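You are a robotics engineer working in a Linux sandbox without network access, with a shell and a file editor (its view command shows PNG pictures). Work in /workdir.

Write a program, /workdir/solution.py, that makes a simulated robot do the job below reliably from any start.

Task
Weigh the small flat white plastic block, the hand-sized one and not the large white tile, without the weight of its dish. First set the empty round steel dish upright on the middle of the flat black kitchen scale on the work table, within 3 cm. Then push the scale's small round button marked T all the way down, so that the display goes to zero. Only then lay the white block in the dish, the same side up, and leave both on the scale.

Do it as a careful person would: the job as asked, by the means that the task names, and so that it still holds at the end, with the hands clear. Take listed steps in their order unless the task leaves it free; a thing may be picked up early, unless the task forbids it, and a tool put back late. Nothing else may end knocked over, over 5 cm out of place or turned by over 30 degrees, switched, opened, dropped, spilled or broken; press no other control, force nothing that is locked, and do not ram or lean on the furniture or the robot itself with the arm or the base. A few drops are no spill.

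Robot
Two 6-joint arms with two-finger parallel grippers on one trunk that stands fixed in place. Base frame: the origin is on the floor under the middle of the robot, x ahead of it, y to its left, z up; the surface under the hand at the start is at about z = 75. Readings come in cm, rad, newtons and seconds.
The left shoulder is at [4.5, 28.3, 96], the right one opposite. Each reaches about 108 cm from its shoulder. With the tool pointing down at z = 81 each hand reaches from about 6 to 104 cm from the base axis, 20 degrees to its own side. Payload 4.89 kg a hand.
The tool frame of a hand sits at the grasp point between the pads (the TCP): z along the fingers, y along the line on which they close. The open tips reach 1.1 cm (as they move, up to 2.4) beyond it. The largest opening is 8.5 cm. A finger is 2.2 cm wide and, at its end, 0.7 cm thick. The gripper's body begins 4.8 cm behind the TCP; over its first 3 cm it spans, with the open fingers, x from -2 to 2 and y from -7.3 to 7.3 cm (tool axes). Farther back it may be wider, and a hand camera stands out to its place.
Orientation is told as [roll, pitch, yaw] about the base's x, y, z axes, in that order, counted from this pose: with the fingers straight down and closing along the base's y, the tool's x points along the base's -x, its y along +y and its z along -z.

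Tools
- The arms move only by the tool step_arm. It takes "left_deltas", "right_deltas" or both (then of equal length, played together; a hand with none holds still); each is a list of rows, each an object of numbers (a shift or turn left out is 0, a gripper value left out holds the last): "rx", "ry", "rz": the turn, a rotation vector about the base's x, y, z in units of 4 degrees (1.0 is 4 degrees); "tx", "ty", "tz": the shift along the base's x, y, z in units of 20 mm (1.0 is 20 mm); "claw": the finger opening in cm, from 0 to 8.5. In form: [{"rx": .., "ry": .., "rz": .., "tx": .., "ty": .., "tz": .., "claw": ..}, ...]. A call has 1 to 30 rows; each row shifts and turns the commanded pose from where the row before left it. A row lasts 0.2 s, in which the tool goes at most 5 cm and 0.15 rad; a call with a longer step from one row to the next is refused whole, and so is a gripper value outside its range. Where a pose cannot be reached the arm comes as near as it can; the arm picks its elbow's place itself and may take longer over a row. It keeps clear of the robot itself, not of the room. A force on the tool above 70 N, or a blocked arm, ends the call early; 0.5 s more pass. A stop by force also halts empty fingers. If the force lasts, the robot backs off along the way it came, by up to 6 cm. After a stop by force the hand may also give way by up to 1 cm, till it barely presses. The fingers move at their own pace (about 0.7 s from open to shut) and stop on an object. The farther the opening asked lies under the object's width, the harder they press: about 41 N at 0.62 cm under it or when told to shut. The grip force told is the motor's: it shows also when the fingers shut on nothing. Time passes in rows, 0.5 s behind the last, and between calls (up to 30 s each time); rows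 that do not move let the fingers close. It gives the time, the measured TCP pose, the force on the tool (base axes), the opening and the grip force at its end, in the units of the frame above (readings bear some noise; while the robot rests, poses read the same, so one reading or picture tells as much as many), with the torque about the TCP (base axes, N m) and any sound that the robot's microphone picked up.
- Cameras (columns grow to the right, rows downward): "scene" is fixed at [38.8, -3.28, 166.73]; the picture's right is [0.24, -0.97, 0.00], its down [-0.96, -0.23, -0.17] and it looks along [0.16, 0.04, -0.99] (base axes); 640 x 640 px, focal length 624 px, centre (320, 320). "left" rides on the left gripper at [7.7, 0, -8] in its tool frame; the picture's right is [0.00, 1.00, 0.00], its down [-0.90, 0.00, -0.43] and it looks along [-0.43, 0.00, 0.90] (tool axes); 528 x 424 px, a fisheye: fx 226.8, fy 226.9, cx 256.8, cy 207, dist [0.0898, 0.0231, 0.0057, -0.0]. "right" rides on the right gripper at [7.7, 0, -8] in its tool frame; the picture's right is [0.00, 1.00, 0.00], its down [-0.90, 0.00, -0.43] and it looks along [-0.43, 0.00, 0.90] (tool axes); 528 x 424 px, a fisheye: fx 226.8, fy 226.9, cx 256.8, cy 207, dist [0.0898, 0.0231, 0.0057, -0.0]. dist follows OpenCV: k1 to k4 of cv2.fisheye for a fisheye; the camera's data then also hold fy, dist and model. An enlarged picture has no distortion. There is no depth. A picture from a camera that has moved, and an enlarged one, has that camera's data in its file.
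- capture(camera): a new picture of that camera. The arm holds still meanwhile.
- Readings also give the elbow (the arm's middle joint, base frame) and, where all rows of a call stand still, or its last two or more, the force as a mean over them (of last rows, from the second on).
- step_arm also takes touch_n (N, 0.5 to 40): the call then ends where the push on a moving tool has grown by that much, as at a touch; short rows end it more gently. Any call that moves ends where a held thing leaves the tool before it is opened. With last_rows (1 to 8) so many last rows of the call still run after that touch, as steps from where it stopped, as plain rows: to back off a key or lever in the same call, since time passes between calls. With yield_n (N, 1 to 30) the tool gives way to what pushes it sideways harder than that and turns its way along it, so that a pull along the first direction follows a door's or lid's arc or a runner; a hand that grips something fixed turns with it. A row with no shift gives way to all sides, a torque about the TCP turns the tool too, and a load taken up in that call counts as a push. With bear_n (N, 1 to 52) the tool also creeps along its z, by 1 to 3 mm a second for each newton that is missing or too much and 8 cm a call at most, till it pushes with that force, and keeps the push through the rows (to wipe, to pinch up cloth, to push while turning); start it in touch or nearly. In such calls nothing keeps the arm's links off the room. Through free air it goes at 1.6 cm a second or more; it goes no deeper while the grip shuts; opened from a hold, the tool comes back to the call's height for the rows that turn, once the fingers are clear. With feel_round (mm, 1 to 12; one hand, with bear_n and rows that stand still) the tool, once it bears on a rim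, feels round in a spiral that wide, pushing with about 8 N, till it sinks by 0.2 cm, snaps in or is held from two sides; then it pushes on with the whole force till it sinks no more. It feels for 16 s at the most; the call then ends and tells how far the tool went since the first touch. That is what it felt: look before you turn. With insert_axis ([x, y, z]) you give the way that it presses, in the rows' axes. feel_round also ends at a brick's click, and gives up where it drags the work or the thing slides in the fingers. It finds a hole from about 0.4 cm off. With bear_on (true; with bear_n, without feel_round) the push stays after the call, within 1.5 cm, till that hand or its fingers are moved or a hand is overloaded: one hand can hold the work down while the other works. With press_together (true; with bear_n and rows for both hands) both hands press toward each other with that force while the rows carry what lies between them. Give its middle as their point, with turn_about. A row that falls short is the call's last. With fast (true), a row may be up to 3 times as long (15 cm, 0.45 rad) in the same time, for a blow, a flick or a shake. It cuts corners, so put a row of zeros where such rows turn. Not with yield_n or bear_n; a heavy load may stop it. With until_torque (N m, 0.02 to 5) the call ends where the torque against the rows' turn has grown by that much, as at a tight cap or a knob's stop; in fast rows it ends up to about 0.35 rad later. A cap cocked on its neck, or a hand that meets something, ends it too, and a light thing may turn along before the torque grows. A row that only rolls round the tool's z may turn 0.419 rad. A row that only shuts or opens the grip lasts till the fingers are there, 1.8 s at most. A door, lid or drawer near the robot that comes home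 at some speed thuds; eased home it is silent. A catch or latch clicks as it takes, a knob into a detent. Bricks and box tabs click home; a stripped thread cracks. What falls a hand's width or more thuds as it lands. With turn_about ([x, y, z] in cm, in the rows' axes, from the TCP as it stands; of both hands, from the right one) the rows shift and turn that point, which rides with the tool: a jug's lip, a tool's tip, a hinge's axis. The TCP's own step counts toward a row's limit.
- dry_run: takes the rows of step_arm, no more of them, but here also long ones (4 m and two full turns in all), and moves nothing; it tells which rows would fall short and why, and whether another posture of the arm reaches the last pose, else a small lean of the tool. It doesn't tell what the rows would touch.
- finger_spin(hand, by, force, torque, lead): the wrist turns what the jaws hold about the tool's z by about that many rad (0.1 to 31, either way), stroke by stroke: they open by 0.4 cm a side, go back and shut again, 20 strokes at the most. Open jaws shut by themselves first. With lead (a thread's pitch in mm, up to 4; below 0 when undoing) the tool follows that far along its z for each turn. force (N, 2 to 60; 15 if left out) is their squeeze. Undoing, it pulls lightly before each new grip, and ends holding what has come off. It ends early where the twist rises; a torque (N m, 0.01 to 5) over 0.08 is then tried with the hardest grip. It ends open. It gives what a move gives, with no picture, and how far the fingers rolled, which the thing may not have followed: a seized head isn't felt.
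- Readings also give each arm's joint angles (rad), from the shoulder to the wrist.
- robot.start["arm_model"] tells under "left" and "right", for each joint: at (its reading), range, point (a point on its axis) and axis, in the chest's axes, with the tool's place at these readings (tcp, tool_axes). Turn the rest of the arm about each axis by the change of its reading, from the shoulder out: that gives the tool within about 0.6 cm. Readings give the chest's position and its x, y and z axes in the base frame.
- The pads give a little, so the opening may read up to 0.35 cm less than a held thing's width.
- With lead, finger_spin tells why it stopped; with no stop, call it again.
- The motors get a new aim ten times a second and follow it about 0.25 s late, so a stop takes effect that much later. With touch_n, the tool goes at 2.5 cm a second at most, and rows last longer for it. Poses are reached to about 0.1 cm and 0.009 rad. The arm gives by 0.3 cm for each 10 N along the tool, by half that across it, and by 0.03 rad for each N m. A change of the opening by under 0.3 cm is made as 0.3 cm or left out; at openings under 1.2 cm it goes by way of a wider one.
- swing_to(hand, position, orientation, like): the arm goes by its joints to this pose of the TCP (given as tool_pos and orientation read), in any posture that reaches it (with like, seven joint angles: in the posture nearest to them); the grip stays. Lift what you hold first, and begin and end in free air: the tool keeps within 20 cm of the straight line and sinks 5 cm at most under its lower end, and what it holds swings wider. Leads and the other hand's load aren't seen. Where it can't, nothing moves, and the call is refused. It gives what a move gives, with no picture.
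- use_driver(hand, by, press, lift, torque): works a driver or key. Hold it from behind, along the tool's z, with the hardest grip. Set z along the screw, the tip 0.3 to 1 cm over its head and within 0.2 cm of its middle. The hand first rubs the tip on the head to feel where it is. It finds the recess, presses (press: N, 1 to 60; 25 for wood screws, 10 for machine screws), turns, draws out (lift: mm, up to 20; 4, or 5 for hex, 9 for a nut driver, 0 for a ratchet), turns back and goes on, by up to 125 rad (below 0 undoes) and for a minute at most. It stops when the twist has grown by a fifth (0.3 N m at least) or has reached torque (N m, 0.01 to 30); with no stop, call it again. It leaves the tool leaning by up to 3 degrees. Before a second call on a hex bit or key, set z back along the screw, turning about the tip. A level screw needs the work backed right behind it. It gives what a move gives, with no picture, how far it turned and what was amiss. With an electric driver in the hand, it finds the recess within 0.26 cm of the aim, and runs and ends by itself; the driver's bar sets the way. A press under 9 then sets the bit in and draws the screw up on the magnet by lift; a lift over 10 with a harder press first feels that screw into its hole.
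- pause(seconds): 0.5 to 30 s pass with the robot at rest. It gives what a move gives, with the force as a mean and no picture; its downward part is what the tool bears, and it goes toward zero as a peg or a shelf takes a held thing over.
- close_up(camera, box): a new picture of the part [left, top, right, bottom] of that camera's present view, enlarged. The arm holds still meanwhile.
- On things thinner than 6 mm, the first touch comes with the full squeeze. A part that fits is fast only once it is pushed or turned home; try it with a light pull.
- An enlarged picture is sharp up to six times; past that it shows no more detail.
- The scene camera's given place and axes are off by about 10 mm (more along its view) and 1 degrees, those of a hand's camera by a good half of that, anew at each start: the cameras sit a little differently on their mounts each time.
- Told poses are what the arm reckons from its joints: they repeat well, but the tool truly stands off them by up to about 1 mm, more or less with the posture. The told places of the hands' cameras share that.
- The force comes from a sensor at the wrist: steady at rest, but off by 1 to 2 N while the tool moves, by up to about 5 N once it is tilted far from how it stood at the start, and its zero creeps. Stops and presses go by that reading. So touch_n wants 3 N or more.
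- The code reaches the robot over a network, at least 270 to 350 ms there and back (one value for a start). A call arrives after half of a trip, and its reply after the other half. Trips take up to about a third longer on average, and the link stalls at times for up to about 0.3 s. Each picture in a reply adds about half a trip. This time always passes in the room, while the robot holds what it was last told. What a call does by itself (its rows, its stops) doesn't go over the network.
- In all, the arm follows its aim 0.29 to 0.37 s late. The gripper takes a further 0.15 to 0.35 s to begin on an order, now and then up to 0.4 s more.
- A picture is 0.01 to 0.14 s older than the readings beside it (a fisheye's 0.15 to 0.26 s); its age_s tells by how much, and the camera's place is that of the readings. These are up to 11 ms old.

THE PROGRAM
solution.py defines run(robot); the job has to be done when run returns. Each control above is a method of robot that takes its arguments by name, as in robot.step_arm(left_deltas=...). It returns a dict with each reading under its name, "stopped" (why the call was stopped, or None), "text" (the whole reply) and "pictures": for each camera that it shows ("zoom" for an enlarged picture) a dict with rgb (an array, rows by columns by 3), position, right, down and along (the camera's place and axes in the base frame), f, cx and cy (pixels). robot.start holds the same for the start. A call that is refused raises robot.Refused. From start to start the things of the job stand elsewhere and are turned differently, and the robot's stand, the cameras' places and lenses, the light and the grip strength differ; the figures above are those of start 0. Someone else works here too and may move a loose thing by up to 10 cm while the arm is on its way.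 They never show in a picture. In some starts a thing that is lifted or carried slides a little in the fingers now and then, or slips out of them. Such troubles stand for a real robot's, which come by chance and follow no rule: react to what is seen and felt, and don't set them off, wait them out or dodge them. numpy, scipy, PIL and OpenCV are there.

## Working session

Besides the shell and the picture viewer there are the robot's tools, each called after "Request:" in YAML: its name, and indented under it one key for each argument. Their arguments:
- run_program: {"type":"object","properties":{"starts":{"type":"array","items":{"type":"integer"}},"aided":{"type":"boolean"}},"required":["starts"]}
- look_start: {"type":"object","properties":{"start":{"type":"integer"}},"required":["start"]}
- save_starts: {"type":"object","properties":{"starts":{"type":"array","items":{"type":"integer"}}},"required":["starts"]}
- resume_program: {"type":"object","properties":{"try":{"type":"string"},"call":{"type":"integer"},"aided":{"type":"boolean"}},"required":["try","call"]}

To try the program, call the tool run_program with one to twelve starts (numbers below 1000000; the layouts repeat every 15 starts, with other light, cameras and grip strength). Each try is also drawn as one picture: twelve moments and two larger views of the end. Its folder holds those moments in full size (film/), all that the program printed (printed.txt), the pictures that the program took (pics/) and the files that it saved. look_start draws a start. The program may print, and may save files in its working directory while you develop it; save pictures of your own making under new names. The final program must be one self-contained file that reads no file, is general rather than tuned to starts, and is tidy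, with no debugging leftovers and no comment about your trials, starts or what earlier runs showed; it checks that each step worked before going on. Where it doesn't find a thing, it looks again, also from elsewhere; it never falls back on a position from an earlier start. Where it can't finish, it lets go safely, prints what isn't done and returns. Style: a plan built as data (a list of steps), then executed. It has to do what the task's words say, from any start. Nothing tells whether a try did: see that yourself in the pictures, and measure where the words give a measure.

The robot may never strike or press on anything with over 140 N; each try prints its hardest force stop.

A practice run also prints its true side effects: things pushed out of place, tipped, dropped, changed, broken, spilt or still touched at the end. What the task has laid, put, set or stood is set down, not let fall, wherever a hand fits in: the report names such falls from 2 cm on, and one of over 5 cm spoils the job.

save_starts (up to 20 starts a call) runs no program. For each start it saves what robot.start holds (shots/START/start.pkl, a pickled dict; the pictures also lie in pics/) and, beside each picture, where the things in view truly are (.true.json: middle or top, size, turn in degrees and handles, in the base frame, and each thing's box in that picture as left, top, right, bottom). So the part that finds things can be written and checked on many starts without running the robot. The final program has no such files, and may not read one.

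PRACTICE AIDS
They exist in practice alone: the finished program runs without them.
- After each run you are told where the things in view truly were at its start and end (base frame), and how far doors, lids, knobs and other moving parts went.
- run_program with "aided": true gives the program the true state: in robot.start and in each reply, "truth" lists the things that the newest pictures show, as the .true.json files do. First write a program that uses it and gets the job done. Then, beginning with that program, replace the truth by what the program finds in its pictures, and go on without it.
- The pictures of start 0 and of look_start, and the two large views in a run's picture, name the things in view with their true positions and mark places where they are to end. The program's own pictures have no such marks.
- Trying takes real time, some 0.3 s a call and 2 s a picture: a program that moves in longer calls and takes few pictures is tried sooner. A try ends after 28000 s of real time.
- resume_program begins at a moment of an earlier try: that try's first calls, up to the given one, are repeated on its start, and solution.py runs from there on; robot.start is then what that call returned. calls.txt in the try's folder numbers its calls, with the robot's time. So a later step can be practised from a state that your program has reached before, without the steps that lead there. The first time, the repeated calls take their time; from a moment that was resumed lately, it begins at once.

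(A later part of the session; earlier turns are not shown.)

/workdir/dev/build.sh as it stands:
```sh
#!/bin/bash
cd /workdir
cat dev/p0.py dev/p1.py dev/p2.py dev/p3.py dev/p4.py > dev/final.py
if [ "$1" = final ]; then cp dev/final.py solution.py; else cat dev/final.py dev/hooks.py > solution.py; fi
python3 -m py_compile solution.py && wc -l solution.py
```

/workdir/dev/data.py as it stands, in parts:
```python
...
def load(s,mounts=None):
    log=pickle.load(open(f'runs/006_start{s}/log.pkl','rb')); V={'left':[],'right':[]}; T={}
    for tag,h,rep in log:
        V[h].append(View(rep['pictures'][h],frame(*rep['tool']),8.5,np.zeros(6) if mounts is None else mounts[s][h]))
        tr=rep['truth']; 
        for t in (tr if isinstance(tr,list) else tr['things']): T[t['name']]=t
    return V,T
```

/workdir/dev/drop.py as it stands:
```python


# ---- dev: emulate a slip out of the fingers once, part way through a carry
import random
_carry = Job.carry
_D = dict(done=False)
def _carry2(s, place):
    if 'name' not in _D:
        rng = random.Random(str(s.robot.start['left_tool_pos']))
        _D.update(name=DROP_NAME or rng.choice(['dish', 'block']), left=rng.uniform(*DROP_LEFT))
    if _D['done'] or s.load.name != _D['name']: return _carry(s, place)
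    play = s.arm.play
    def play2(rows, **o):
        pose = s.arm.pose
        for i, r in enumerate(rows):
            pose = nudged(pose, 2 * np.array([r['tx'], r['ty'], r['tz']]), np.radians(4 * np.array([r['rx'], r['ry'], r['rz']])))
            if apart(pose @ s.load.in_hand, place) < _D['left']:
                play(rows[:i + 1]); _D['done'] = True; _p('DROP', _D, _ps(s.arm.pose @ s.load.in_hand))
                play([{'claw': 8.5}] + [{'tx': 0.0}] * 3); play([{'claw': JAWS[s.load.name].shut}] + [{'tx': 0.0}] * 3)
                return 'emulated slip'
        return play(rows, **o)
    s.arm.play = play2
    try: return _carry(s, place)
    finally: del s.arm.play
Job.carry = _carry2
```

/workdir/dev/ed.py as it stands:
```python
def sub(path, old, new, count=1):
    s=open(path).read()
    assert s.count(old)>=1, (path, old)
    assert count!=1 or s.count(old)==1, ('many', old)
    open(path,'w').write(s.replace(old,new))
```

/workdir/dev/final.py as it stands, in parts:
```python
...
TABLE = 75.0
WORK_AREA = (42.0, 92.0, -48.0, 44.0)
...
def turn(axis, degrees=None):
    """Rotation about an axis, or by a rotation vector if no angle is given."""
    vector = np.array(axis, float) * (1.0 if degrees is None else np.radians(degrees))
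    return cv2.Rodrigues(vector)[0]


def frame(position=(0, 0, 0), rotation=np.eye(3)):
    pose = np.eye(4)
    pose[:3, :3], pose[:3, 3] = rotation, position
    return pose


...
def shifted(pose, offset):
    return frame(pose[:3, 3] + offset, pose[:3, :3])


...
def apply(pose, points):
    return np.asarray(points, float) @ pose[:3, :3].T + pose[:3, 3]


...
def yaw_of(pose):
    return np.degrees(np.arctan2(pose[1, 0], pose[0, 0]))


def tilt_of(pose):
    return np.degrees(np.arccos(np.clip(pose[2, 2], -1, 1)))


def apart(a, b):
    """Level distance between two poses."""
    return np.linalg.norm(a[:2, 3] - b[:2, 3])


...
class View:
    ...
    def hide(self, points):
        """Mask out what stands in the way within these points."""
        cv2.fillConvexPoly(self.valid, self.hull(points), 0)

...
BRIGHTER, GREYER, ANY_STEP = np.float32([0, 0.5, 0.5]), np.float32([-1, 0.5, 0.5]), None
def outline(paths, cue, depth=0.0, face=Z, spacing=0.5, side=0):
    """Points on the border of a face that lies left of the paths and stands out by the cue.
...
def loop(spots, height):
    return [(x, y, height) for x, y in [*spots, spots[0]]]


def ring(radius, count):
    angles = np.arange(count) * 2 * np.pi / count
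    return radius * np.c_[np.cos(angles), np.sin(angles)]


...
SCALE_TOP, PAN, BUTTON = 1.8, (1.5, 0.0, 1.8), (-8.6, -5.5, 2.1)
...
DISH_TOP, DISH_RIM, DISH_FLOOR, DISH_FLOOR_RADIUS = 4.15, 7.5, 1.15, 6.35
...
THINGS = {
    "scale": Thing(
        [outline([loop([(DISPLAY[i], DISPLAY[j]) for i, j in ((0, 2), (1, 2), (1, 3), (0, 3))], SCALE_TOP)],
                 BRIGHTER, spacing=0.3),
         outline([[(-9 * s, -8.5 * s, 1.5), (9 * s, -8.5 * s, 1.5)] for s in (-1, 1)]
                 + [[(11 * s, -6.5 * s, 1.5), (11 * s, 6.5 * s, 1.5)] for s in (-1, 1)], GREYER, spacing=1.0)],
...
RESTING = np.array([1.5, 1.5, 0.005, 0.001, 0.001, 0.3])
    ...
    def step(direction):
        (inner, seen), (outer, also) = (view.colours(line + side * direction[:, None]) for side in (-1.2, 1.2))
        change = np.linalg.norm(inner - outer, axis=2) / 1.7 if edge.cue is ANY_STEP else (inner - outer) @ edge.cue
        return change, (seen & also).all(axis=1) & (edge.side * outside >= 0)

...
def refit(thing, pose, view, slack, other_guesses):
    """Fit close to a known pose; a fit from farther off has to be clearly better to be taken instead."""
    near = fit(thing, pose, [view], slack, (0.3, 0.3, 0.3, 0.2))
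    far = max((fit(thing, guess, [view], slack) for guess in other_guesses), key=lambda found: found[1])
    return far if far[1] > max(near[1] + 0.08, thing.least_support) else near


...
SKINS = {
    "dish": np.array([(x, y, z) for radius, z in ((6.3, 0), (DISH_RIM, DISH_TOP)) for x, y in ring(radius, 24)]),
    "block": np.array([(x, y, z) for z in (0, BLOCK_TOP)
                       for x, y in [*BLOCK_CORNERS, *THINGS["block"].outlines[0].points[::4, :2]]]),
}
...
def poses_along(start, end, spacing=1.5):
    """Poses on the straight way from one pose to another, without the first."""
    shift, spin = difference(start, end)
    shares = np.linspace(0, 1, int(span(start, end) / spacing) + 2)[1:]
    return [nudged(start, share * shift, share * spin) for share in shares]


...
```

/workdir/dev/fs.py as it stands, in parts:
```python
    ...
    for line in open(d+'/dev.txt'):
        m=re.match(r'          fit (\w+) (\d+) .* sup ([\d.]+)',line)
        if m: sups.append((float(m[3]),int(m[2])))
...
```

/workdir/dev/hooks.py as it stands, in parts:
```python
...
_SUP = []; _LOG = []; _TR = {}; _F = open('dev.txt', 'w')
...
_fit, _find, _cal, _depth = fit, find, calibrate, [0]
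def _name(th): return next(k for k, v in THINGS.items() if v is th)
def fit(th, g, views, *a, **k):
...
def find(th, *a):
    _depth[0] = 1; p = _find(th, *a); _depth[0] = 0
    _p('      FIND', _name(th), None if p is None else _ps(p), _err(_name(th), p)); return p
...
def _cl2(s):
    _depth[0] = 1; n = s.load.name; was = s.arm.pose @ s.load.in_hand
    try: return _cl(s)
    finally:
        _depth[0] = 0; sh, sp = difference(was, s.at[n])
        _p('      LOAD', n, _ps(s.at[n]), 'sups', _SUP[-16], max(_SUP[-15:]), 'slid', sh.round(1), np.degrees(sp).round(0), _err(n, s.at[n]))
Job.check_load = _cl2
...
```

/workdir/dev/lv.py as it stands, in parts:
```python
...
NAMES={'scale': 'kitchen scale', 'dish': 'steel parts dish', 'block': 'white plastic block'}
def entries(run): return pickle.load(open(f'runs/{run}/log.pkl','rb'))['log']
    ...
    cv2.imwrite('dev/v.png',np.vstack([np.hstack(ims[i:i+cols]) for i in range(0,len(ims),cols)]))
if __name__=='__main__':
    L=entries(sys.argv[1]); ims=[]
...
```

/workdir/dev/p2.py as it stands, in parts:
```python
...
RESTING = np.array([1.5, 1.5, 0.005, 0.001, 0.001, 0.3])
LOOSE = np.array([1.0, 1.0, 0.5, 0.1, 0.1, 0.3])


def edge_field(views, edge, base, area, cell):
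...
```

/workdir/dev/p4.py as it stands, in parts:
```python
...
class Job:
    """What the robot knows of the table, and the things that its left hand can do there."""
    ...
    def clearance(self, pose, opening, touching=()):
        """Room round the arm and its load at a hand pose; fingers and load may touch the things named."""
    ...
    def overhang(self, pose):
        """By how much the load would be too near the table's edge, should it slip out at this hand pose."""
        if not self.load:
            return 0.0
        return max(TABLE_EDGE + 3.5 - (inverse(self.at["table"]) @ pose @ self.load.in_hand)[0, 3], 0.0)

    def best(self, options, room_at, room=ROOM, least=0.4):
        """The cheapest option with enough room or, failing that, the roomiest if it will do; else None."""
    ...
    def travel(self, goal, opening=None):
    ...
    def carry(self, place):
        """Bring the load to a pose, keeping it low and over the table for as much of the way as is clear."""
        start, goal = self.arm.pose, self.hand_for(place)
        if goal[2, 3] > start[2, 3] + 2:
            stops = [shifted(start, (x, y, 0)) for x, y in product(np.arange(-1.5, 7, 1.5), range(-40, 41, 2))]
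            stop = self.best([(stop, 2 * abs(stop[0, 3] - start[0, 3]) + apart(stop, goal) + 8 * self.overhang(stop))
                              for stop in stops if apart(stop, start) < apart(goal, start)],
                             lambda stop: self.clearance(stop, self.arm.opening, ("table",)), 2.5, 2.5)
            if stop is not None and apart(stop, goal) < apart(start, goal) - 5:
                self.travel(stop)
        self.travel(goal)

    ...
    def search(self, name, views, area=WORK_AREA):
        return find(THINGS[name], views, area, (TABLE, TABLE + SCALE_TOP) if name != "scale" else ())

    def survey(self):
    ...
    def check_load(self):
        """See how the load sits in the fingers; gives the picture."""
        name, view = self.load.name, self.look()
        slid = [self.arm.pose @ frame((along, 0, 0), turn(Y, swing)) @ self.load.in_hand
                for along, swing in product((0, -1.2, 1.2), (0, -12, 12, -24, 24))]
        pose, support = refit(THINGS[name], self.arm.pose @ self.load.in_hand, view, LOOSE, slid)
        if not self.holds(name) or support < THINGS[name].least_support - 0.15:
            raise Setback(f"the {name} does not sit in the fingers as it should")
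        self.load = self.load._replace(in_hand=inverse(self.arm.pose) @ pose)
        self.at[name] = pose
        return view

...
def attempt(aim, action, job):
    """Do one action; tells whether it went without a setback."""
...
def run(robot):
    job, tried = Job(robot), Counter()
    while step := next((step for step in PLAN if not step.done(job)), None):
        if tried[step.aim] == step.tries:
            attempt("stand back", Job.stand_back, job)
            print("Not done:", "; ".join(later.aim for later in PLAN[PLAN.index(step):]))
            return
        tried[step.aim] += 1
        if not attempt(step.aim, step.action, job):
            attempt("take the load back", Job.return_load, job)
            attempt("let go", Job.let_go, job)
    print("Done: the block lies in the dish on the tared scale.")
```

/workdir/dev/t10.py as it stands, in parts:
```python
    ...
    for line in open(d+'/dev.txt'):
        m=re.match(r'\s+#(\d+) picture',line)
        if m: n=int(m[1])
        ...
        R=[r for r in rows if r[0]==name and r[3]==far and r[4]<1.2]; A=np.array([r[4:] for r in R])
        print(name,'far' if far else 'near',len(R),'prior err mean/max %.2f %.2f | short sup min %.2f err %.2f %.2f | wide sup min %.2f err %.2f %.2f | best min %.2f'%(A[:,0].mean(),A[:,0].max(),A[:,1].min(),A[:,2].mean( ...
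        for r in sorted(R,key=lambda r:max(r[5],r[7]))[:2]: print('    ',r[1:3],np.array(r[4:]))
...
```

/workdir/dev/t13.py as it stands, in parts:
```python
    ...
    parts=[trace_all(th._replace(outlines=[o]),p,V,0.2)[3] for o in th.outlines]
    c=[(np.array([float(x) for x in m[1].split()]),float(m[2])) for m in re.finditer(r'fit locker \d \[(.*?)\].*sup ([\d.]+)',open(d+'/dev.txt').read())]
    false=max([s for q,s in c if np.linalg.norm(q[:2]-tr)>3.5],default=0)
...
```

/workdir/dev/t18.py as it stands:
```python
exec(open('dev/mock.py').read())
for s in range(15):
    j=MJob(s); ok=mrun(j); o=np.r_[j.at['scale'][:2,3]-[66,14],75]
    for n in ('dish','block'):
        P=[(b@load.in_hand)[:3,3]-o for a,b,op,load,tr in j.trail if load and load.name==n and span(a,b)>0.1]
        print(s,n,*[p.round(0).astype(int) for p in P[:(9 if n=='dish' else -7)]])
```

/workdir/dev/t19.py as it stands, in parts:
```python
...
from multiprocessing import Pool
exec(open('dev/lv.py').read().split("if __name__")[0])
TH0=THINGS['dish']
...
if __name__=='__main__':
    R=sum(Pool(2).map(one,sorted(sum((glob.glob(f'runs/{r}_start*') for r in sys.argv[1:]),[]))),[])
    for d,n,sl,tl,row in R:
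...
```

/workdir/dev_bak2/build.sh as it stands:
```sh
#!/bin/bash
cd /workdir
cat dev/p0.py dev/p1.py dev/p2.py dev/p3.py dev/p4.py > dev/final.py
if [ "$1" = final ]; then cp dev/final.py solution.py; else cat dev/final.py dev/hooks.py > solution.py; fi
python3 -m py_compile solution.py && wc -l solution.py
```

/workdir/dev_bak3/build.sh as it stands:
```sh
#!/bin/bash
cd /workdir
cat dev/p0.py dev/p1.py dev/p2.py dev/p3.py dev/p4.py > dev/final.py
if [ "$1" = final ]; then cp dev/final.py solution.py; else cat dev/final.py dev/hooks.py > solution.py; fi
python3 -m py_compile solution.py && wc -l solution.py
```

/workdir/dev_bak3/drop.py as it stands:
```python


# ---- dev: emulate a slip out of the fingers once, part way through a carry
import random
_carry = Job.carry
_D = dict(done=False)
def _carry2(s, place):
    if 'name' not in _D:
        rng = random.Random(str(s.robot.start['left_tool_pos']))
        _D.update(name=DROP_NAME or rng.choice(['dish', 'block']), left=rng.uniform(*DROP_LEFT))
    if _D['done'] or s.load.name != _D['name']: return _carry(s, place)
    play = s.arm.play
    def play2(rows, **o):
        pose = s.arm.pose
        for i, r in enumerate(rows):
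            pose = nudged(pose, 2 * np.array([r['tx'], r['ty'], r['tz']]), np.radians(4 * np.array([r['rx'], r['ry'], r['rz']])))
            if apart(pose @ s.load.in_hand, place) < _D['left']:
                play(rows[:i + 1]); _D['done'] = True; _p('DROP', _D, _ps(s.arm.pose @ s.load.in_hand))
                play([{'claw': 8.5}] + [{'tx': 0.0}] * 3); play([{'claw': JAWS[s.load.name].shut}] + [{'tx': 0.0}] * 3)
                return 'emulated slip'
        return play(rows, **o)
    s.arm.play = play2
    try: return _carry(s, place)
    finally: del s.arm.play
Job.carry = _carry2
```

```bash
cd /workdir && cat > /tmp/e2.py <<'EOF'
exec(open('dev/ed.py').read())
P='dev/p4.py'
sub(P,'''            stops = [shifted(start, (x, y, 0)) for x, y in product(np.arange(-1.5, 7, 1.5), range(-40, 41, 2))]
            stop = self.best([(stop, 2 * abs(stop[0, 3] - start[0, 3]) + apart(stop, goal) + 8 * self.overhang(stop))
                              for stop in stops if apart(stop, start) < apart(goal, start)],
                             lambda stop: self.clearance(stop, self.arm.opening, ("table",)), 2.5, 2.5)
            if stop is not None and apart(stop, goal) < apart(start, goal) - 5:
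                self.travel(stop)
''','''            stops = [shifted(pose, x * X) for x in (0, 1.5, 3)
                     for pose in poses_along(start, shifted(start, (goal[1, 3] - start[1, 3]) * Y))]
            stop = self.best([(stop, abs(goal[1, 3] - stop[1, 3]) + 2 * stop[0, 3] + 8 * self.overhang(stop))
                              for stop in stops],
                             lambda stop: self.clearance(stop, self.arm.opening, ("table",)), 2.5, 2.5)
            if stop is not None and apart(stop, start) > 5:
                self.travel(stop)
''')
sub(P,'''        return find(THINGS[name], views, area, (TABLE, TABLE + SCALE_TOP) if name != "scale" else ())
''','''        """Pose of a thing in these views, or None; after the survey, the others may cover parts of the scale."""
        thing = THINGS[name]
        if name == "scale" and self.surveyed:
            thing = thing._replace(yaws=yaw_of(self.at[name]) + np.arange(-60, 61, 4))
            for view, cover in product(views, ("dish", "block")):
                view.hide(apply(self.at[cover], SKINS[cover]))
        return find(thing, views, area, (TABLE, TABLE + SCALE_TOP) if name != "scale" else ())
''')
sub(P,'''    job, tried = Job(robot), Counter()
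''','''    job, tried, setbacks_in_a_row = Job(robot), Counter(), 0
''')
sub(P,'''        if tried[step.aim] == step.tries:
''','''        if tried[step.aim] == step.tries or setbacks_in_a_row == 5:
''')
sub(P,'''        if not attempt(step.aim, step.action, job):
            attempt("take''','''        setbacks_in_a_row = 0 if attempt(step.aim, step.action, job) else setbacks_in_a_row + 1
        if setbacks_in_a_row:
            attempt("take''')
sub('dev/hooks.py',"if v is th)","if v.outlines is th.outlines)")
EOF
python3 /tmp/e2.py && dev/build.sh && cat > dev/t20.py <<'EOF'
import re,glob,sys
from multiprocessing import Pool
exec(open('dev/lv.py').read().split("if __name__")[0])
TH0=THINGS['dish']._replace(outlines=[THINGS['dish'].outlines[0],outline([loop(ring(DISH_FLOOR_RADIUS, 30), DISH_FLOOR)], ANY_STEP, spacing=2.0)])
TH2=TH0._replace(outlines=[TH0.outlines[0],outline([loop(ring(DISH_FLOOR_RADIUS, 40), DISH_FLOOR)], ANY_STEP, spacing=1.0,side=-1)])
_fit=fit; S=[]
def fit(*a,**k):
    r=_fit(*a,**k); S.append(r); return r
def one(d):
    try: L=entries(d[5:])
    except Exception: return []
    N=[e['n'] for e in L]; out=[]; n=None; k=0; seen=set()
    for line in open(d+'/dev.txt'):
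        m=re.match(r'\s+#(\d+) picture',line)
        if m: n=int(m[1])
        if n is None or n not in N or N.index(n)>45: continue
        i=N.index(n); e=L[i]; t=e['truth'].get(NAMES['dish'])
        m=re.match(r'          fit (\w+) (\d+) ',line)
        if m: k=int(m[2])
        if line.startswith('      FIND dish'):
            mount=L[min(i+1,len(L)-1)]['mount']
            vs=[view(x,mount) for x in L[i-k+1:i+1]]
            area=WORK_AREA if k!=2 else e['at']['dish'][[0,0,1,1],3]+[-18,18,-18,18]
            row=[]
            for th in (TH0,TH2):
                S.clear(); p=find(th,vs,area,(TABLE,TABLE+SCALE_TOP))
                sup=[s for q,s in S if q is p]
                wrong=max([s for q,s in S if np.linalg.norm(apply(q,(0,0,2.1))-t['centre'])>1.2],default=0)
                row.append((np.nan,np.nan,max(s for q,s in S),wrong) if p is None else (np.linalg.norm(apply(p,(0,0,2.1))-t['centre']),tilt_of(p)-t['tilt'],sup[0],wrong))
            out.append(('find%d'%k,d[5:],n,np.array(row)))
        m=re.match(r'      fit dish 1 ',line)
        if m and n not in seen and not (e['load'] and e['load'][0]=='dish'):
            seen.add(n); v=view(e)
            if e['load']: v.hide(apply(e['pose']@e['load'][1],SKINS['block']*[1.08,1.05,1]))
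            prior=np.linalg.norm(apply(e['at']['dish'],(0,0,2.1))-t['centre']); row=[]
            for th in (TH0,TH2):
                p,s=refit(th,e['at']['dish'],v,RESTING,[e['at']['dish']])
                row.append((np.linalg.norm(apply(p,(0,0,2.1))-t['centre']),prior,s,0))
            out.append(('rec' if prior<1.2 else 'moved',d[5:],n,np.array(row)))
    return out
if __name__=='__main__':
    R=sum(Pool(2).map(one,sorted(sum((glob.glob(f'runs/{r}_start*') for r in sys.argv[1:]),[]))),[])
    for kind in sorted({r[0] for r in R}):
        A=np.array([r[3] for r in R if r[0]==kind])
        print(kind,len(A),'none',np.isnan(A[:,:,0]).sum(0),'err mean',np.nanmean(A[:,:,0],0),'max',np.nanmax(A[:,:,0],0),'tilt/prior',np.nanmax(np.abs(A[:,:,1]),0),'sup mean',A[:,:,2].mean(0),'min',A[:,:,2].min(0),'max',A[:,:,2].max(0),'wrong',A[:,:,3].max(0))
        for r in R:
            if r[0]==kind and kind!='moved' and not (r[3][:,0]<0.5).all(): print('    ',r[1],r[2],r[3][0],r[3][1])
EOF
time OMP_NUM_THREADS=1 OPENBLAS_NUM_THREADS=1 python3 dev/t20.py 011 012 013 014
```

```text
1254 solution.py
find2 79 none [0 0] err mean [0.16 0.15] max [0.57 0.56] tilt/prior [4.97 4.97] sup mean [0.87 0.86] min [0.77 0.76] max [0.92 0.9 ] wrong [0.72 0.74]
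     011_start40 39 [0.57 0.53 0.86 0.46] [0.56 0.16 0.84 0.45]
     014_start77 61 [ 0.49 -4.97  0.83  0.56] [ 0.5  -4.97  0.81  0.56]
find7 35 none [0 0] err mean [0.17 0.17] max [0.54 0.54] tilt/prior [0.85 0.83] sup mean [0.81 0.83] min [0.73 0.74] max [0.86 0.88] wrong [0.6  0.61]
     011_start40 18 [0.54 0.85 0.77 0.42] [0.54 0.83 0.79 0.42]
moved 7 none [0 0] err mean [6.97 7.  ] max [8.84 8.7 ] tilt/prior [8.72 8.72] sup mean [0.23 0.24] min [0.16 0.17] max [0.3  0.31] wrong [0. 0.]
rec 132 none [0 0] err mean [0.2  0.19] max [0.61 0.55] tilt/prior [0.55 0.55] sup mean [0.83 0.82] min [0.62 0.66] max [0.93 0.92] wrong [0. 0.]
     011_start33 99 [0.51 0.2  0.71 0.  ] [0.52 0.2  0.74 0.  ]
     011_start40 22 [0.54 0.54 0.84 0.  ] [0.54 0.54 0.85 0.  ]
     011_start40 51 [0.55 0.55 0.83 0.  ] [0.55 0.55 0.84 0.  ]
     014_start77 64 [0.61 0.49 0.62 0.  ] [0.53 0.49 0.66 0.  ]
real	1m20.191s
user	2m5.449s
sys	0m10.435s
```

```bash
cd /workdir && cat > /tmp/e3.py <<'EOF'
exec(open('dev/ed.py').read())
sub('dev/p2.py',"outline([loop(ring(DISH_FLOOR_RADIUS, 30), DISH_FLOOR)], ANY_STEP, spacing=2.0)]","outline([loop(ring(DISH_FLOOR_RADIUS, 40), DISH_FLOOR)], ANY_STEP, spacing=1.0, side=-1)]")
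EOF
python3 /tmp/e3.py && dev/build.sh && cat > dev/t21.py <<'EOF'
import glob,sys
from multiprocessing import Pool
exec(open('dev/lv.py').read().split("if __name__")[0])
S2=np.array([.6,.6,.6,.05,.05,.3])
def G0(e): return [e['pose']@frame((a,0,0),turn(Y,s))@e['load'][1] for a,s in product((0,-1.2,1.2),(0,-12,12,-24,24))]
def G1(e): return [e['pose']@frame((a,0,d),turn(Y,s))@e['load'][1] for a,d,s in product((0,-1.0,1.0),(0,0.7,1.4),(0,-12,12))]
VARS=[(G0,LOOSE),(G1,LOOSE),(G1,S2)]
def one(d):
    try: L=entries(d[5:])
    except Exception: return []
    out=[]
    for e in L[:60]:
        if e['load'] and e['load'][0]=='block':
            v=view(e); t=e['truth'][NAMES['block']]; row=[]
            pred=e['pose']@e['load'][1]
            for G,sl in VARS:
                p,s=refit(THINGS['block'],pred,v,sl,G(e)); row.append((*(apply(p,(0,0,.7))-t['centre']),tilt_of(p)-t['tilt'],s))
            out.append((d[5:],e['n'],(t['centre']-apply(pred,(0,0,.7)))@e['pose'][:3,:3],t['tilt'],np.array(row)))
    return out
if __name__=='__main__':
    R=sum(Pool(2).map(one,sorted(sum((glob.glob(f'runs/{r}_start*') for r in sys.argv[1:]),[]))),[])
    for d,n,sl,tl,row in R:
        if np.linalg.norm(sl)>.6 or tl>3 or np.abs(row[:,3]).max()>4 or np.abs(row[:,:3]).max()>.6: print(d,n,'slid(tool)',sl,'tilt',tl,'err',np.linalg.norm(row[:,:3],axis=1),'dtilt',row[:,3].round(),'sup',row[:,4])
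    A=np.array([r[4] for r in R]); E=np.linalg.norm(A[:,:,:3],axis=2)
    print(len(R),'mean',E.mean(0),'max',E.max(0),'tilt',np.abs(A[:,:,3]).mean(0),np.abs(A[:,:,3]).max(0),'sup',A[:,:,4].mean(0),A[:,:,4].min(0))
EOF
time OMP_NUM_THREADS=1 OPENBLAS_NUM_THREADS=1 python3 dev/t21.py 009 011 012 013 014
```

```text
1254 solution.py
012_start46 61 slid(tool) [ 0.36 -0.08  0.41] tilt 6 err [0.15 0.14 0.14] dtilt [-0. -0. -0.] sup [0.98 0.98 0.98]
013_start45 75 slid(tool) [ 0.09 -0.02 -0.2 ] tilt 4 err [0.25 0.25 0.26] dtilt [-1. -1. -2.] sup [0.99 0.99 0.99]
014_start72 137 slid(tool) [-0.31  0.01  0.78] tilt 1 err [0.3  0.3  0.32] dtilt [-0. -0.  0.] sup [0.98 0.98 0.99]
77 mean [0.24 0.24 0.24] max [0.41 0.41 0.41] tilt [0.77 0.77 0.72] [1.57 1.57 1.56] sup [0.97 0.97 0.97] [0.8 0.8 0.8]
real	0m25.837s
user	0m45.956s
sys	0m0.825s
```

```bash
cd /workdir && cat > /tmp/e4.py <<'EOF'
exec(open('dev/ed.py').read())
sub('dev/p2.py',"LOOSE = np.array([1.0, 1.0, 0.5, 0.1, 0.1, 0.3])\n","LOOSE = np.array([1.0, 1.0, 0.5, 0.1, 0.1, 0.3])\nHELD = np.array([0.6, 0.6, 0.6, 0.05, 0.05, 0.3])\n")
sub('dev/p4.py','''        slid = [self.arm.pose @ frame((along, 0, 0), turn(Y, swing)) @ self.load.in_hand
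                for along, swing in product((0, -1.2, 1.2), (0, -12, 12, -24, 24))]
        pose, support = refit(THINGS[name], self.arm.pose @ self.load.in_hand, view, LOOSE, slid)
''','''        slid = [self.arm.pose @ frame((along, 0, out), turn(Y, swing)) @ self.load.in_hand
                for along, out, swing in product((0, -1.0, 1.0), (0, 0.7, 1.4), (0, -12, 12))]
        pose, support = refit(THINGS[name], self.arm.pose @ self.load.in_hand, view, HELD, slid)
''')
sub('dev/hooks.py',"_SUP[-16], max(_SUP[-15:])","_SUP[-28], max(_SUP[-27:])")
EOF
python3 /tmp/e4.py && dev/build.sh && export OMP_NUM_THREADS=1 OPENBLAS_NUM_THREADS=1 && python3 dev/t18.py | grep block; time python3 dev/fuzz.py block 0 60; time python3 dev/fuzz.py dish 0 60
```

```text
1255 solution.py
0 block [ 57 -25   2] [57 -4  2] [62  7 10] [67 14  7]
1 block [ 56 -33   2] [56 -2  2] [56 -2  5] [62  7 10] [67 14  7]
2 block [ 58 -28   2] [56 -9  2] [58 -2  2] [58  5  9] [68 14  7]
3 block [ 56 -23   2] [56 -3  2] [56  4  9] [68 14  7]
4 block [ 58 -28   2] [56 -9  2] [58 -2  2] [58  5  9] [68 14  7]
5 block [ 57 -21   2] [57 -2  2] [57 -2  5] [62  7 10] [67 14  7]
6 block [ 56 -26   2] [56 -4  2] [56  3  9] [68 14  7]
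7 block [ 57 -25   2] [57 -4  2] [63  7 10] [68 14  7]
8 block [ 58 -28   2] [56 -9  2] [58 -2  2] [58  5  9] [68 14  7]
9 block [ 56 -25   2] [56 -3  2] [56  4  9] [68 14  7]
10 block [ 56 -31   2] [56 -3  2] [56  4  9] [67 14  7]
11 block [ 57 -27   2] [ 55 -27   2] [57 -5  2] [58  7 10] [68 14  7]
12 block [ 57 -32   2] [57 -1  2] [57 -1  5] [63  7 10] [68 14  7]
13 block [ 56 -32   2] [56 -4  2] [56  3  9] [68 14  7]
14 block [ 56 -23   2] [56 -3  2] [56  4  9] [67 14  7]
0 of 60 time 5.304143007596334 16.807943105697632
dish 27 L 12 True True [ 58.8 -11.5] -8 2s [(0.4, 24, array([ 55.9, -13. ,  82.6]), array([ 18.,  -8., -25.]), 'dish')]
dish 31 L 1 True True [64.1 -7.5] 3 2s [(0.7, 24, array([63. , -1.2, 82.6]), array([ 19., -14., -61.]), 'dish')]
dish 41 L 11 True True [68.8 -7.4] -7 4s [(0.5, 23, array([75.1,  5.9, 79.9]), array([-22., -34., -55.]), 'dish')]
dish 42 L 12 True True [ 59.2 -10.2] 10 2s [(0.8, 23, array([ 56.6, -11.9,  79.9]), array([ 18.,  -8., -23.]), 'dish')]
dish 43 L 13 True True [60.3 -9.2] -10 4s [(0.4, 23, array([ 52.2, -15.6,  79.9]), array([ 18.,  -8., -27.]), 'dish')]
dish 46 L 1 True True [64.2 -7.5] -5 2s [(0.5, 23, array([62.6, -0.3, 79.9]), array([ 19., -14., -69.]), 'dish')]
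dish 54 L 9 True True [64.  -7.7] -1 7s [(0.4, 26, array([57. ,  0.7, 79.9]), array([ 18.,  -8., -78.]), 'dish')]
dish 56 L 11 True True [59.9 -9.1] 10 3s [(0.7, 23, array([57.2, -5.7, 79.9]), array([ 18.,  -8., -23.]), 'dish')]
dish 57 L 12 True True [ 58.  -12.1] 7 3s [(0.4, 24, array([ 55. , -13.7,  82.6]), array([ 18.,  -8., -26.]), 'dish')]
0 of 60 time 4.250008686383565 9.237224578857422
real	2m40.853s
user	5m14.578s
sys	0m0.227s

real	2m8.454s
user	4m13.090s
sys	0m0.185s
```

```bash
cd /workdir && dev/build.sh && (echo 'DROP_NAME="block"; DROP_LEFT=(3,25)'; cat dev/drop.py) >> solution.py && python3 -m py_compile solution.py
```

```text
1255 solution.py
```

Request:
run_program:
  starts: [17,22,26,34,38,53]
  aided: true

```text
start 17: the program ran to its end; ended at 278 s after 128 calls; force stops 0; side effects: none; picture: runs/015_start17/film.png
truly, at the start (base frame, cm): steel parts dish middle [70.7, -0.3, 77.1], turned 83.0 degrees; kitchen scale pan top [72.8, 19.0, 76.8], turned -90.0 degrees; kitchen scale tare button middle [62.4, 13.5, 76.9], slid to -0.0 (shut 0.0, open 0.2); white plastic block middle [63.1, -23.2, 75.7], turned -90.0 degrees; dish top [70.7, -0.3, 76.4], turned 83.0 degrees; laptop tray middle [78.2, -18.8, 98.5], turned to -0.0 degrees (shut 0.0, open 40.0); tray side clamp middle [74.0, -39.1, 97.6], slid to 0.0 (shut 0.0, open 6.4); lens locker door middle [70.6, -18.3, 82.7], turned to 0.0 degrees (shut 0.0, open 100.0); aluminium lens locker middle [77.2, -19.6, 83.1], turned -90.0 degrees; steel test disc middle [66.4, -34.6, 75.1], turned -70.0 degrees; tray side clamp middle [74.1, 1.5, 97.6], slid to 0.0 (shut 0.0, open 6.4); stop screw middle [63.7, -42.8, 77.9], turned -90.0 degrees; kitchen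 scale middle [71.0, 19.0, 75.9], turned -90.0 degrees; white backing tile middle [74.2, -54.4, 78.0], turned -90.0 degrees; blue stepper drive middle [104.8, -33.6, 79.4], turned -96.0 degrees; rotary lead middle [92.5, -52.3, 77.9]
truly, at the end (base frame, cm): steel parts dish middle [72.5, 19.2, 78.9], turned 75.0 degrees; kitchen scale pan top [72.8, 19.0, 76.8], turned -90.0 degrees; kitchen scale tare button middle [62.4, 13.5, 76.9], slid to -0.0 (shut 0.0, open 0.2); white plastic block middle [72.5, 18.9, 79.7], turned -93.0 degrees; dish top [72.5, 19.2, 78.2], turned 75.0 degrees; tray side clamp middle [74.1, 1.5, 97.6], slid to 0.0 (shut 0.0, open 6.4); kitchen scale middle [71.0, 19.0, 75.9], turned -90.0 degrees
truly, parts that move: kitchen scale tare button slides from 0 (shut) to 2 (open) mm: -0 at the start, -0 to 2 on the way, -0 at the end; laptop tray turns from 0 (shut) to 40 (open) degrees: -0 at the start, -0 to -0 on the way, -0 at the end; tray side clamp slides from 0 (shut) to 64 (open) mm: 0 at the start, 0 to 0 on the way, 0 at the end; lens locker door turns from 0 (shut) to 100 (open) degrees: 0 at the start, 0 to 0 on the way, 0 at the end; next design key slides from 0 (shut) to 2 (open) mm: -0 at the start, -0 to -0 on the way, -0 at the end; mark key slides from 0 (shut) to 2 (open) mm: -0 at the start, -0 to -0 on the way, -0 at the end; laptop lid turns from 0 (shut) to 120 (open) degrees: 106 at the start, 106 to 106 on the way, 106 at the end; frame key slides from 0 (shut) to 2 (open) mm: -0 at the start, -0 to -0 on the way, -0 at the end
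While trying to set the dish on the middle of the scale: the dish is not where it was.
While trying to lay the block in the dish: the arm was stopped: emulated slip.
Done: the block lies in the dish on the tared scale.

start 22: the program ran to its end; ended at 487 s after 223 calls; force stops 0; side effects: none; picture: runs/015_start22/film.png
truly, at the start (base frame, cm): steel parts dish middle [69.1, 5.3, 77.1], turned -166.0 degrees; kitchen scale pan top [72.8, 24.0, 76.8], turned -90.0 degrees; kitchen scale tare button middle [62.4, 18.5, 76.9], slid to -0.0 (shut 0.0, open 0.2); white plastic block middle [61.7, -15.3, 75.7], turned -156.0 degrees; dish top [69.1, 5.3, 76.4], turned -166.0 degrees; lens locker door middle [70.6, -13.3, 82.7], turned to 0.0 degrees (shut 0.0, open 100.0); laptop tray middle [78.2, -13.8, 98.5], turned to -0.0 degrees (shut 0.0, open 40.0); kitchen scale middle [71.0, 24.0, 75.9], turned -90.0 degrees; tray side clamp middle [74.1, 6.5, 97.6], slid to 0.0 (shut 0.0, open 6.4); tray side clamp middle [74.0, -34.1, 97.6], slid to 0.0 (shut 0.0, open 6.4); steel test disc middle [66.4, -29.6, 75.1], turned -70.0 degrees; aluminium lens locker middle [77.2, -14.6, 83.1], turned -90.0 degrees; stop screw middle [63.7, -37.8, 77.9], turned -90.0 degrees; motor lead middle [80.6, -27.2, 75.6]; round metal plug middle [80.9, -32.0, 75.8], turned -86.0 degrees; coiled motor lead middle [89.2, -27.3, 77.3], turned -90.0 degrees
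truly, at the end (base frame, cm): steel parts dish middle [72.2, 23.8, 78.9], turned -165.0 degrees; kitchen scale pan top [72.8, 24.0, 76.8], turned -90.0 degrees; kitchen scale tare button middle [62.4, 18.5, 76.9], slid to -0.0 (shut 0.0, open 0.2); white plastic block middle [72.2, 23.5, 79.9], turned -94.0 degrees; dish top [72.2, 23.8, 78.2], turned -165.0 degrees; tray side clamp middle [74.1, 6.5, 97.6], slid to 0.0 (shut 0.0, open 6.4); kitchen scale middle [71.0, 24.0, 75.9], turned -90.0 degrees
truly, parts that move: kitchen scale tare button slides from 0 (shut) to 2 (open) mm: -0 at the start, -0 to 2 on the way, -0 at the end; lens locker door turns from 0 (shut) to 100 (open) degrees: 0 at the start, 0 to 0 on the way, 0 at the end; laptop tray turns from 0 (shut) to 40 (open) degrees: -0 at the start, -0 to -0 on the way, -0 at the end; tray side clamp slides from 0 (shut) to 64 (open) mm: 0 at the start, 0 to 0 on the way, 0 at the end; laptop lid turns from 0 (shut) to 120 (open) degrees: 106 at the start, 106 to 106 on the way, 106 at the end; next design key slides from 0 (shut) to 2 (open) mm: -0 at the start, -0 to -0 on the way, -0 at the end; mark key slides from 0 (shut) to 2 (open) mm: -0 at the start, -0 to -0 on the way, -0 at the end; frame key slides from 0 (shut) to 2 (open) mm: -0 at the start, -0 to -0 on the way, -0 at the end
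While trying to find the scale, the dish and the block: the scale was not found.
While trying to set the dish on the middle of the scale: the dish is not where it was.
While trying to lay the block in the dish: the arm was stopped: emulated slip.
While trying to slide the block to where the fingers fit round it: the fingers did not come down on the block.
While trying to lay the block in the dish: the arm was stopped: stopped in row 3 (left hand): the held thing left the tool; the commanded pose is now the measured one.
While trying to lay the block in the dish: the arm was stopped: stopped in row 7 (left hand): the held thing left the tool; the commanded pose is now the measured one.
While trying to slide the block to where the fingers fit round it: the block is not where it was.
Done: the block lies in the dish on the tared scale.

start 26: the program ran to its end; ended at 343 s after 154 calls; force stops 0; side effects: none; picture: runs/015_start26/film.png
truly, at the start (base frame, cm): steel parts dish middle [60.5, 5.0, 77.1], turned -90.0 degrees; kitchen scale pan top [67.8, 24.0, 76.8], turned -90.0 degrees; kitchen scale tare button middle [57.4, 18.5, 76.9], slid to -0.0 (shut 0.0, open 0.2); white plastic block middle [57.3, -17.2, 75.7], turned -31.0 degrees; dish top [60.5, 5.0, 76.4], turned -90.0 degrees; laptop tray middle [73.2, -13.8, 98.5], turned to -0.0 degrees (shut 0.0, open 40.0); tray side clamp middle [69.0, -34.1, 97.6], slid to 0.0 (shut 0.0, open 6.4); lens locker door middle [65.6, -13.3, 82.7], turned to 0.0 degrees (shut 0.0, open 100.0); tray side clamp middle [69.1, 6.5, 97.6], slid to 0.0 (shut 0.0, open 6.4); aluminium lens locker middle [72.2, -14.6, 83.1], turned -90.0 degrees; kitchen scale middle [66.0, 24.0, 75.9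], turned -90.0 degrees; steel test disc middle [61.4, -29.6, 75.1], turned -70.0 degrees; stop screw middle [58.7, -37.8, 77.9], turned -90.0 degrees; motor lead middle [75.6, -27.2, 75.6]; round metal plug middle [75.9, -32.0, 75.8], turned -86.0 degrees; coiled motor lead middle [84.2, -27.3, 77.3], turned -90.0 degrees
truly, at the end (base frame, cm): steel parts dish middle [67.2, 23.6, 78.9], turned -85.0 degrees; kitchen scale pan top [67.8, 24.0, 76.8], turned -90.0 degrees; kitchen scale tare button middle [57.4, 18.5, 76.9], slid to -0.0 (shut 0.0, open 0.2); white plastic block middle [67.2, 23.4, 79.8], turned -94.0 degrees; dish top [67.2, 23.6, 78.2], turned -85.0 degrees; tray side clamp middle [69.1, 6.5, 97.6], slid to 0.0 (shut 0.0, open 6.4); kitchen scale middle [66.0, 24.0, 75.9], turned -90.0 degrees; stop screw middle [58.7, -37.8, 77.9], turned -90.0 degrees; tray side clamp middle [69.0, -34.1, 97.6], slid to 0.0 (shut 0.0, open 6.4)
truly, parts that move: kitchen scale tare button slides from 0 (shut) to 2 (open) mm: -0 at the start, -0 to 2 on the way, -0 at the end; laptop tray turns from 0 (shut) to 40 (open) degrees: -0 at the start, -0 to -0 on the way, -0 at the end; tray side clamp slides from 0 (shut) to 64 (open) mm: 0 at the start, 0 to 0 on the way, 0 at the end; lens locker door turns from 0 (shut) to 100 (open) degrees: 0 at the start, 0 to 0 on the way, 0 at the end; laptop lid turns from 0 (shut) to 120 (open) degrees: 106 at the start, 106 to 106 on the way, 106 at the end; next design key slides from 0 (shut) to 2 (open) mm: -0 at the start, -0 to -0 on the way, -0 at the end; mark key slides from 0 (shut) to 2 (open) mm: -0 at the start, -0 to -0 on the way, -0 at the end; frame key slides from 0 (shut) to 2 (open) mm: -0 at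 the start, -0 to -0 on the way, -0 at the end
While trying to lay the block in the dish: the arm was stopped: stopped in row 11 (left hand): the held thing left the tool; the commanded pose is now the measured one.
While trying to lay the block in the dish: the arm was stopped: emulated slip.
Done: the block lies in the dish on the tared scale.

start 34: the program ran to its end; ended at 352 s after 166 calls; force stops 0; side effects: white block tipped; picture: runs/015_start34/film.png
truly, at the start (base frame, cm): steel parts dish middle [65.6, -0.3, 77.1], turned -14.0 degrees; kitchen scale pan top [67.8, 19.0, 76.8], turned -90.0 degrees; kitchen scale tare button middle [57.4, 13.5, 76.9], slid to -0.0 (shut 0.0, open 0.2); white plastic block middle [58.1, -23.2, 75.7], turned -90.0 degrees; dish top [65.6, -0.3, 76.4], turned -14.0 degrees; tray side clamp middle [69.0, -39.1, 97.6], slid to 0.0 (shut 0.0, open 6.4); laptop tray middle [73.2, -18.8, 98.5], turned to -0.0 degrees (shut 0.0, open 40.0); lens locker door middle [65.6, -18.3, 82.7], turned to 0.0 degrees (shut 0.0, open 100.0); lens cap middle [67.2, -57.1, 109.0], turned -90.0 degrees; kitchen scale middle [66.0, 19.0, 75.9], turned -90.0 degrees; tray side clamp middle [69.1, 1.5, 97.6], slid to 0.0 (shut 0.0, open 6.4); aluminium lens locker middle [72.2, -19.6, 83.1], turned -90.0 degrees; steel tag middle [82.7, 45.1, 75.5], turned -73.0 degrees; steel test disc middle [61.4, -34.6, 75.1], turned -70.0 degrees; stop screw middle [58.7, -42.8, 77.9], turned -90.0 degrees; laptop middle [92.0, 22.5, 75.9], turned -90.0 degrees
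truly, at the end (base frame, cm): steel parts dish middle [68.0, 18.6, 78.9], turned -8.0 degrees; kitchen scale pan top [67.8, 19.0, 76.8], turned -90.0 degrees; kitchen scale tare button middle [57.4, 13.5, 76.9], slid to -0.0 (shut 0.0, open 0.2); white plastic block middle [68.3, 19.0, 80.0], turned 72.0 degrees; dish top [68.0, 18.6, 78.2], turned -8.0 degrees; tray side clamp middle [69.1, 1.5, 97.6], slid to 0.0 (shut 0.0, open 6.4); kitchen scale middle [66.0, 19.0, 75.9], turned -90.0 degrees; tray side clamp middle [69.0, -39.1, 97.6], slid to 0.0 (shut 0.0, open 6.4); stop screw middle [58.7, -42.8, 77.9], turned -90.0 degrees
truly, parts that move: kitchen scale tare button slides from 0 (shut) to 2 (open) mm: -0 at the start, -0 to 2 on the way, -0 at the end; tray side clamp slides from 0 (shut) to 64 (open) mm: 0 at the start, 0 to 0 on the way, 0 at the end; laptop tray turns from 0 (shut) to 40 (open) degrees: -0 at the start, -0 to -0 on the way, -0 at the end; lens locker door turns from 0 (shut) to 100 (open) degrees: 0 at the start, 0 to 0 on the way, 0 at the end; next design key slides from 0 (shut) to 2 (open) mm: -0 at the start, -0 to -0 on the way, -0 at the end; mark key slides from 0 (shut) to 2 (open) mm: -0 at the start, -0 to -0 on the way, -0 at the end; frame key slides from 0 (shut) to 2 (open) mm: -0 at the start, -0 to -0 on the way, -0 at the end; laptop lid turns from 0 (shut) to 120 (open) degrees: 106 at the start, 106 to 106 on the way, 106 at the end
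While trying to lay the block in the dish: the block is not where it was.
While trying to lay the block in the dish: the arm was stopped: stopped in row 8 (left hand): the held thing left the tool; the commanded pose is now the measured one.
While trying to lay the block in the dish: the arm was stopped: emulated slip.
Done: the block lies in the dish on the tared scale.

start 38: the program ran to its end; ended at 290 s after 132 calls; force stops 0; side effects: none; picture: runs/015_start38/film.png
truly, at the start (base frame, cm): steel parts dish middle [77.1, -4.6, 77.1], turned 1.0 degrees; kitchen scale pan top [72.8, 14.0, 76.8], turned -90.0 degrees; kitchen scale tare button middle [62.4, 8.5, 76.9], slid to -0.0 (shut 0.0, open 0.2); white plastic block middle [63.1, -28.2, 75.7], turned -90.0 degrees; dish top [77.1, -4.6, 76.4], turned 1.0 degrees; tray side clamp middle [74.0, -44.1, 97.6], slid to 0.0 (shut 0.0, open 6.4); laptop tray middle [78.2, -23.8, 98.5], turned to -0.0 degrees (shut 0.0, open 40.0); lens locker door middle [70.6, -23.3, 82.7], turned to 0.0 degrees (shut 0.0, open 100.0); steel test disc middle [66.4, -39.6, 75.1], turned -70.0 degrees; aluminium lens locker middle [77.2, -24.6, 83.1], turned -90.0 degrees; stop screw middle [63.7, -47.8, 77.9], turned -90.0 degrees; kitchen scale middle [71.0, 14.0, 75.9], turned -90.0 degrees; tray side clamp middle [74.1, -3.5, 97.6], slid to 0.0 (shut 0.0, open 6.4); motor lead middle [80.6, -37.2, 75.6]; round metal plug middle [80.9, -42.0, 75.8], turned -86.0 degrees; steel tag middle [87.7, 40.1, 75.5], turned -73.0 degrees
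truly, at the end (base frame, cm): steel parts dish middle [72.3, 14.2, 78.9], turned 1.0 degrees; kitchen scale pan top [72.8, 14.0, 76.8], turned -90.0 degrees; kitchen scale tare button middle [62.4, 8.5, 76.9], slid to -0.0 (shut 0.0, open 0.2); white plastic block middle [72.4, 14.0, 79.7], turned -87.0 degrees; dish top [72.3, 14.2, 78.2], turned 1.0 degrees; kitchen scale middle [71.0, 14.0, 75.9], turned -90.0 degrees; tray side clamp middle [74.1, -3.5, 97.6], slid to 0.0 (shut 0.0, open 6.4)
truly, parts that move: kitchen scale tare button slides from 0 (shut) to 2 (open) mm: -0 at the start, -0 to 2 on the way, -0 at the end; tray side clamp slides from 0 (shut) to 64 (open) mm: 0 at the start, 0 to 0 on the way, 0 at the end; laptop tray turns from 0 (shut) to 40 (open) degrees: -0 at the start, -0 to -0 on the way, -0 at the end; lens locker door turns from 0 (shut) to 100 (open) degrees: 0 at the start, 0 to 0 on the way, 0 at the end; laptop lid turns from 0 (shut) to 120 (open) degrees: 106 at the start, 106 to 106 on the way, 106 at the end; next design key slides from 0 (shut) to 2 (open) mm: -0 at the start, -0 to -0 on the way, -0 at the end; mark key slides from 0 (shut) to 2 (open) mm: -0 at the start, -0 to -0 on the way, -0 at the end; frame key slides from 0 (shut) to 2 (open) mm: -0 at the start, -0 to -0 on the way, -0 at the end
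While trying to lay the block in the dish: the arm was stopped: emulated slip.
While trying to lay the block in the dish: the fingers missed the block.
While trying to lay the block in the dish: the fingers met something on the way to the block.
Done: the block lies in the dish on the tared scale.

start 53: the program ran to its end; ended at 251 s after 110 calls; force stops 0; side effects: none; picture: runs/015_start53/film.png
truly, at the start (base frame, cm): steel parts dish middle [77.1, -4.6, 77.1], turned 1.0 degrees; kitchen scale pan top [72.8, 14.0, 76.8], turned -90.0 degrees; kitchen scale tare button middle [62.4, 8.5, 76.9], slid to -0.0 (shut 0.0, open 0.2); white plastic block middle [63.1, -28.2, 75.7], turned -90.0 degrees; dish top [77.1, -4.6, 76.4], turned 1.0 degrees; laptop tray middle [78.2, -23.8, 98.5], turned to -0.0 degrees (shut 0.0, open 40.0); lens locker door middle [70.6, -23.3, 82.7], turned to 0.0 degrees (shut 0.0, open 100.0); tray side clamp middle [74.0, -44.1, 97.6], slid to 0.0 (shut 0.0, open 6.4); tray side clamp middle [74.1, -3.5, 97.6], slid to 0.0 (shut 0.0, open 6.4); aluminium lens locker middle [77.2, -24.6, 83.1], turned -90.0 degrees; steel test disc middle [66.4, -39.6, 75.1], turned -70.0 degrees; kitchen scale middle [71.0, 14.0, 75.9], turned -90.0 degrees; stop screw middle [63.7, -47.8, 77.9], turned -90.0 degrees; round metal plug middle [80.9, -42.0, 75.8], turned -86.0 degrees; coiled motor lead middle [89.2, -37.3, 77.3], turned -90.0 degrees; white backing tile middle [74.2, -59.4, 78.0], turned -90.0 degrees
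truly, at the end (base frame, cm): steel parts dish middle [72.5, 14.2, 78.9], turned 4.0 degrees; kitchen scale pan top [72.8, 14.0, 76.8], turned -90.0 degrees; kitchen scale tare button middle [62.4, 8.5, 76.9], slid to -0.0 (shut 0.0, open 0.2); white plastic block middle [72.5, 14.0, 79.7], turned -110.0 degrees; dish top [72.5, 14.2, 78.2], turned 4.0 degrees; kitchen scale middle [71.0, 14.0, 75.9], turned -90.0 degrees; tray side clamp middle [74.1, -3.5, 97.6], slid to 0.0 (shut 0.0, open 6.4)
truly, parts that move: kitchen scale tare button slides from 0 (shut) to 2 (open) mm: -0 at the start, -0 to 2 on the way, -0 at the end; laptop tray turns from 0 (shut) to 40 (open) degrees: -0 at the start, -0 to -0 on the way, -0 at the end; lens locker door turns from 0 (shut) to 100 (open) degrees: 0 at the start, 0 to 0 on the way, 0 at the end; tray side clamp slides from 0 (shut) to 64 (open) mm: 0 at the start, 0 to 0 on the way, 0 at the end; laptop lid turns from 0 (shut) to 120 (open) degrees: 106 at the start, 106 to 106 on the way, 106 at the end; next design key slides from 0 (shut) to 2 (open) mm: -0 at the start, -0 to -0 on the way, -0 at the end; mark key slides from 0 (shut) to 2 (open) mm: -0 at the start, -0 to -0 on the way, -0 at the end; frame key slides from 0 (shut) to 2 (open) mm: -0 at the start, -0 to -0 on the way, -0 at the end
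While trying to lay the block in the dish: the arm was stopped: emulated slip.
While trying to lay the block in the dish: the fingers met something on the way to the block.
Done: the block lies in the dish on the tared scale.
```

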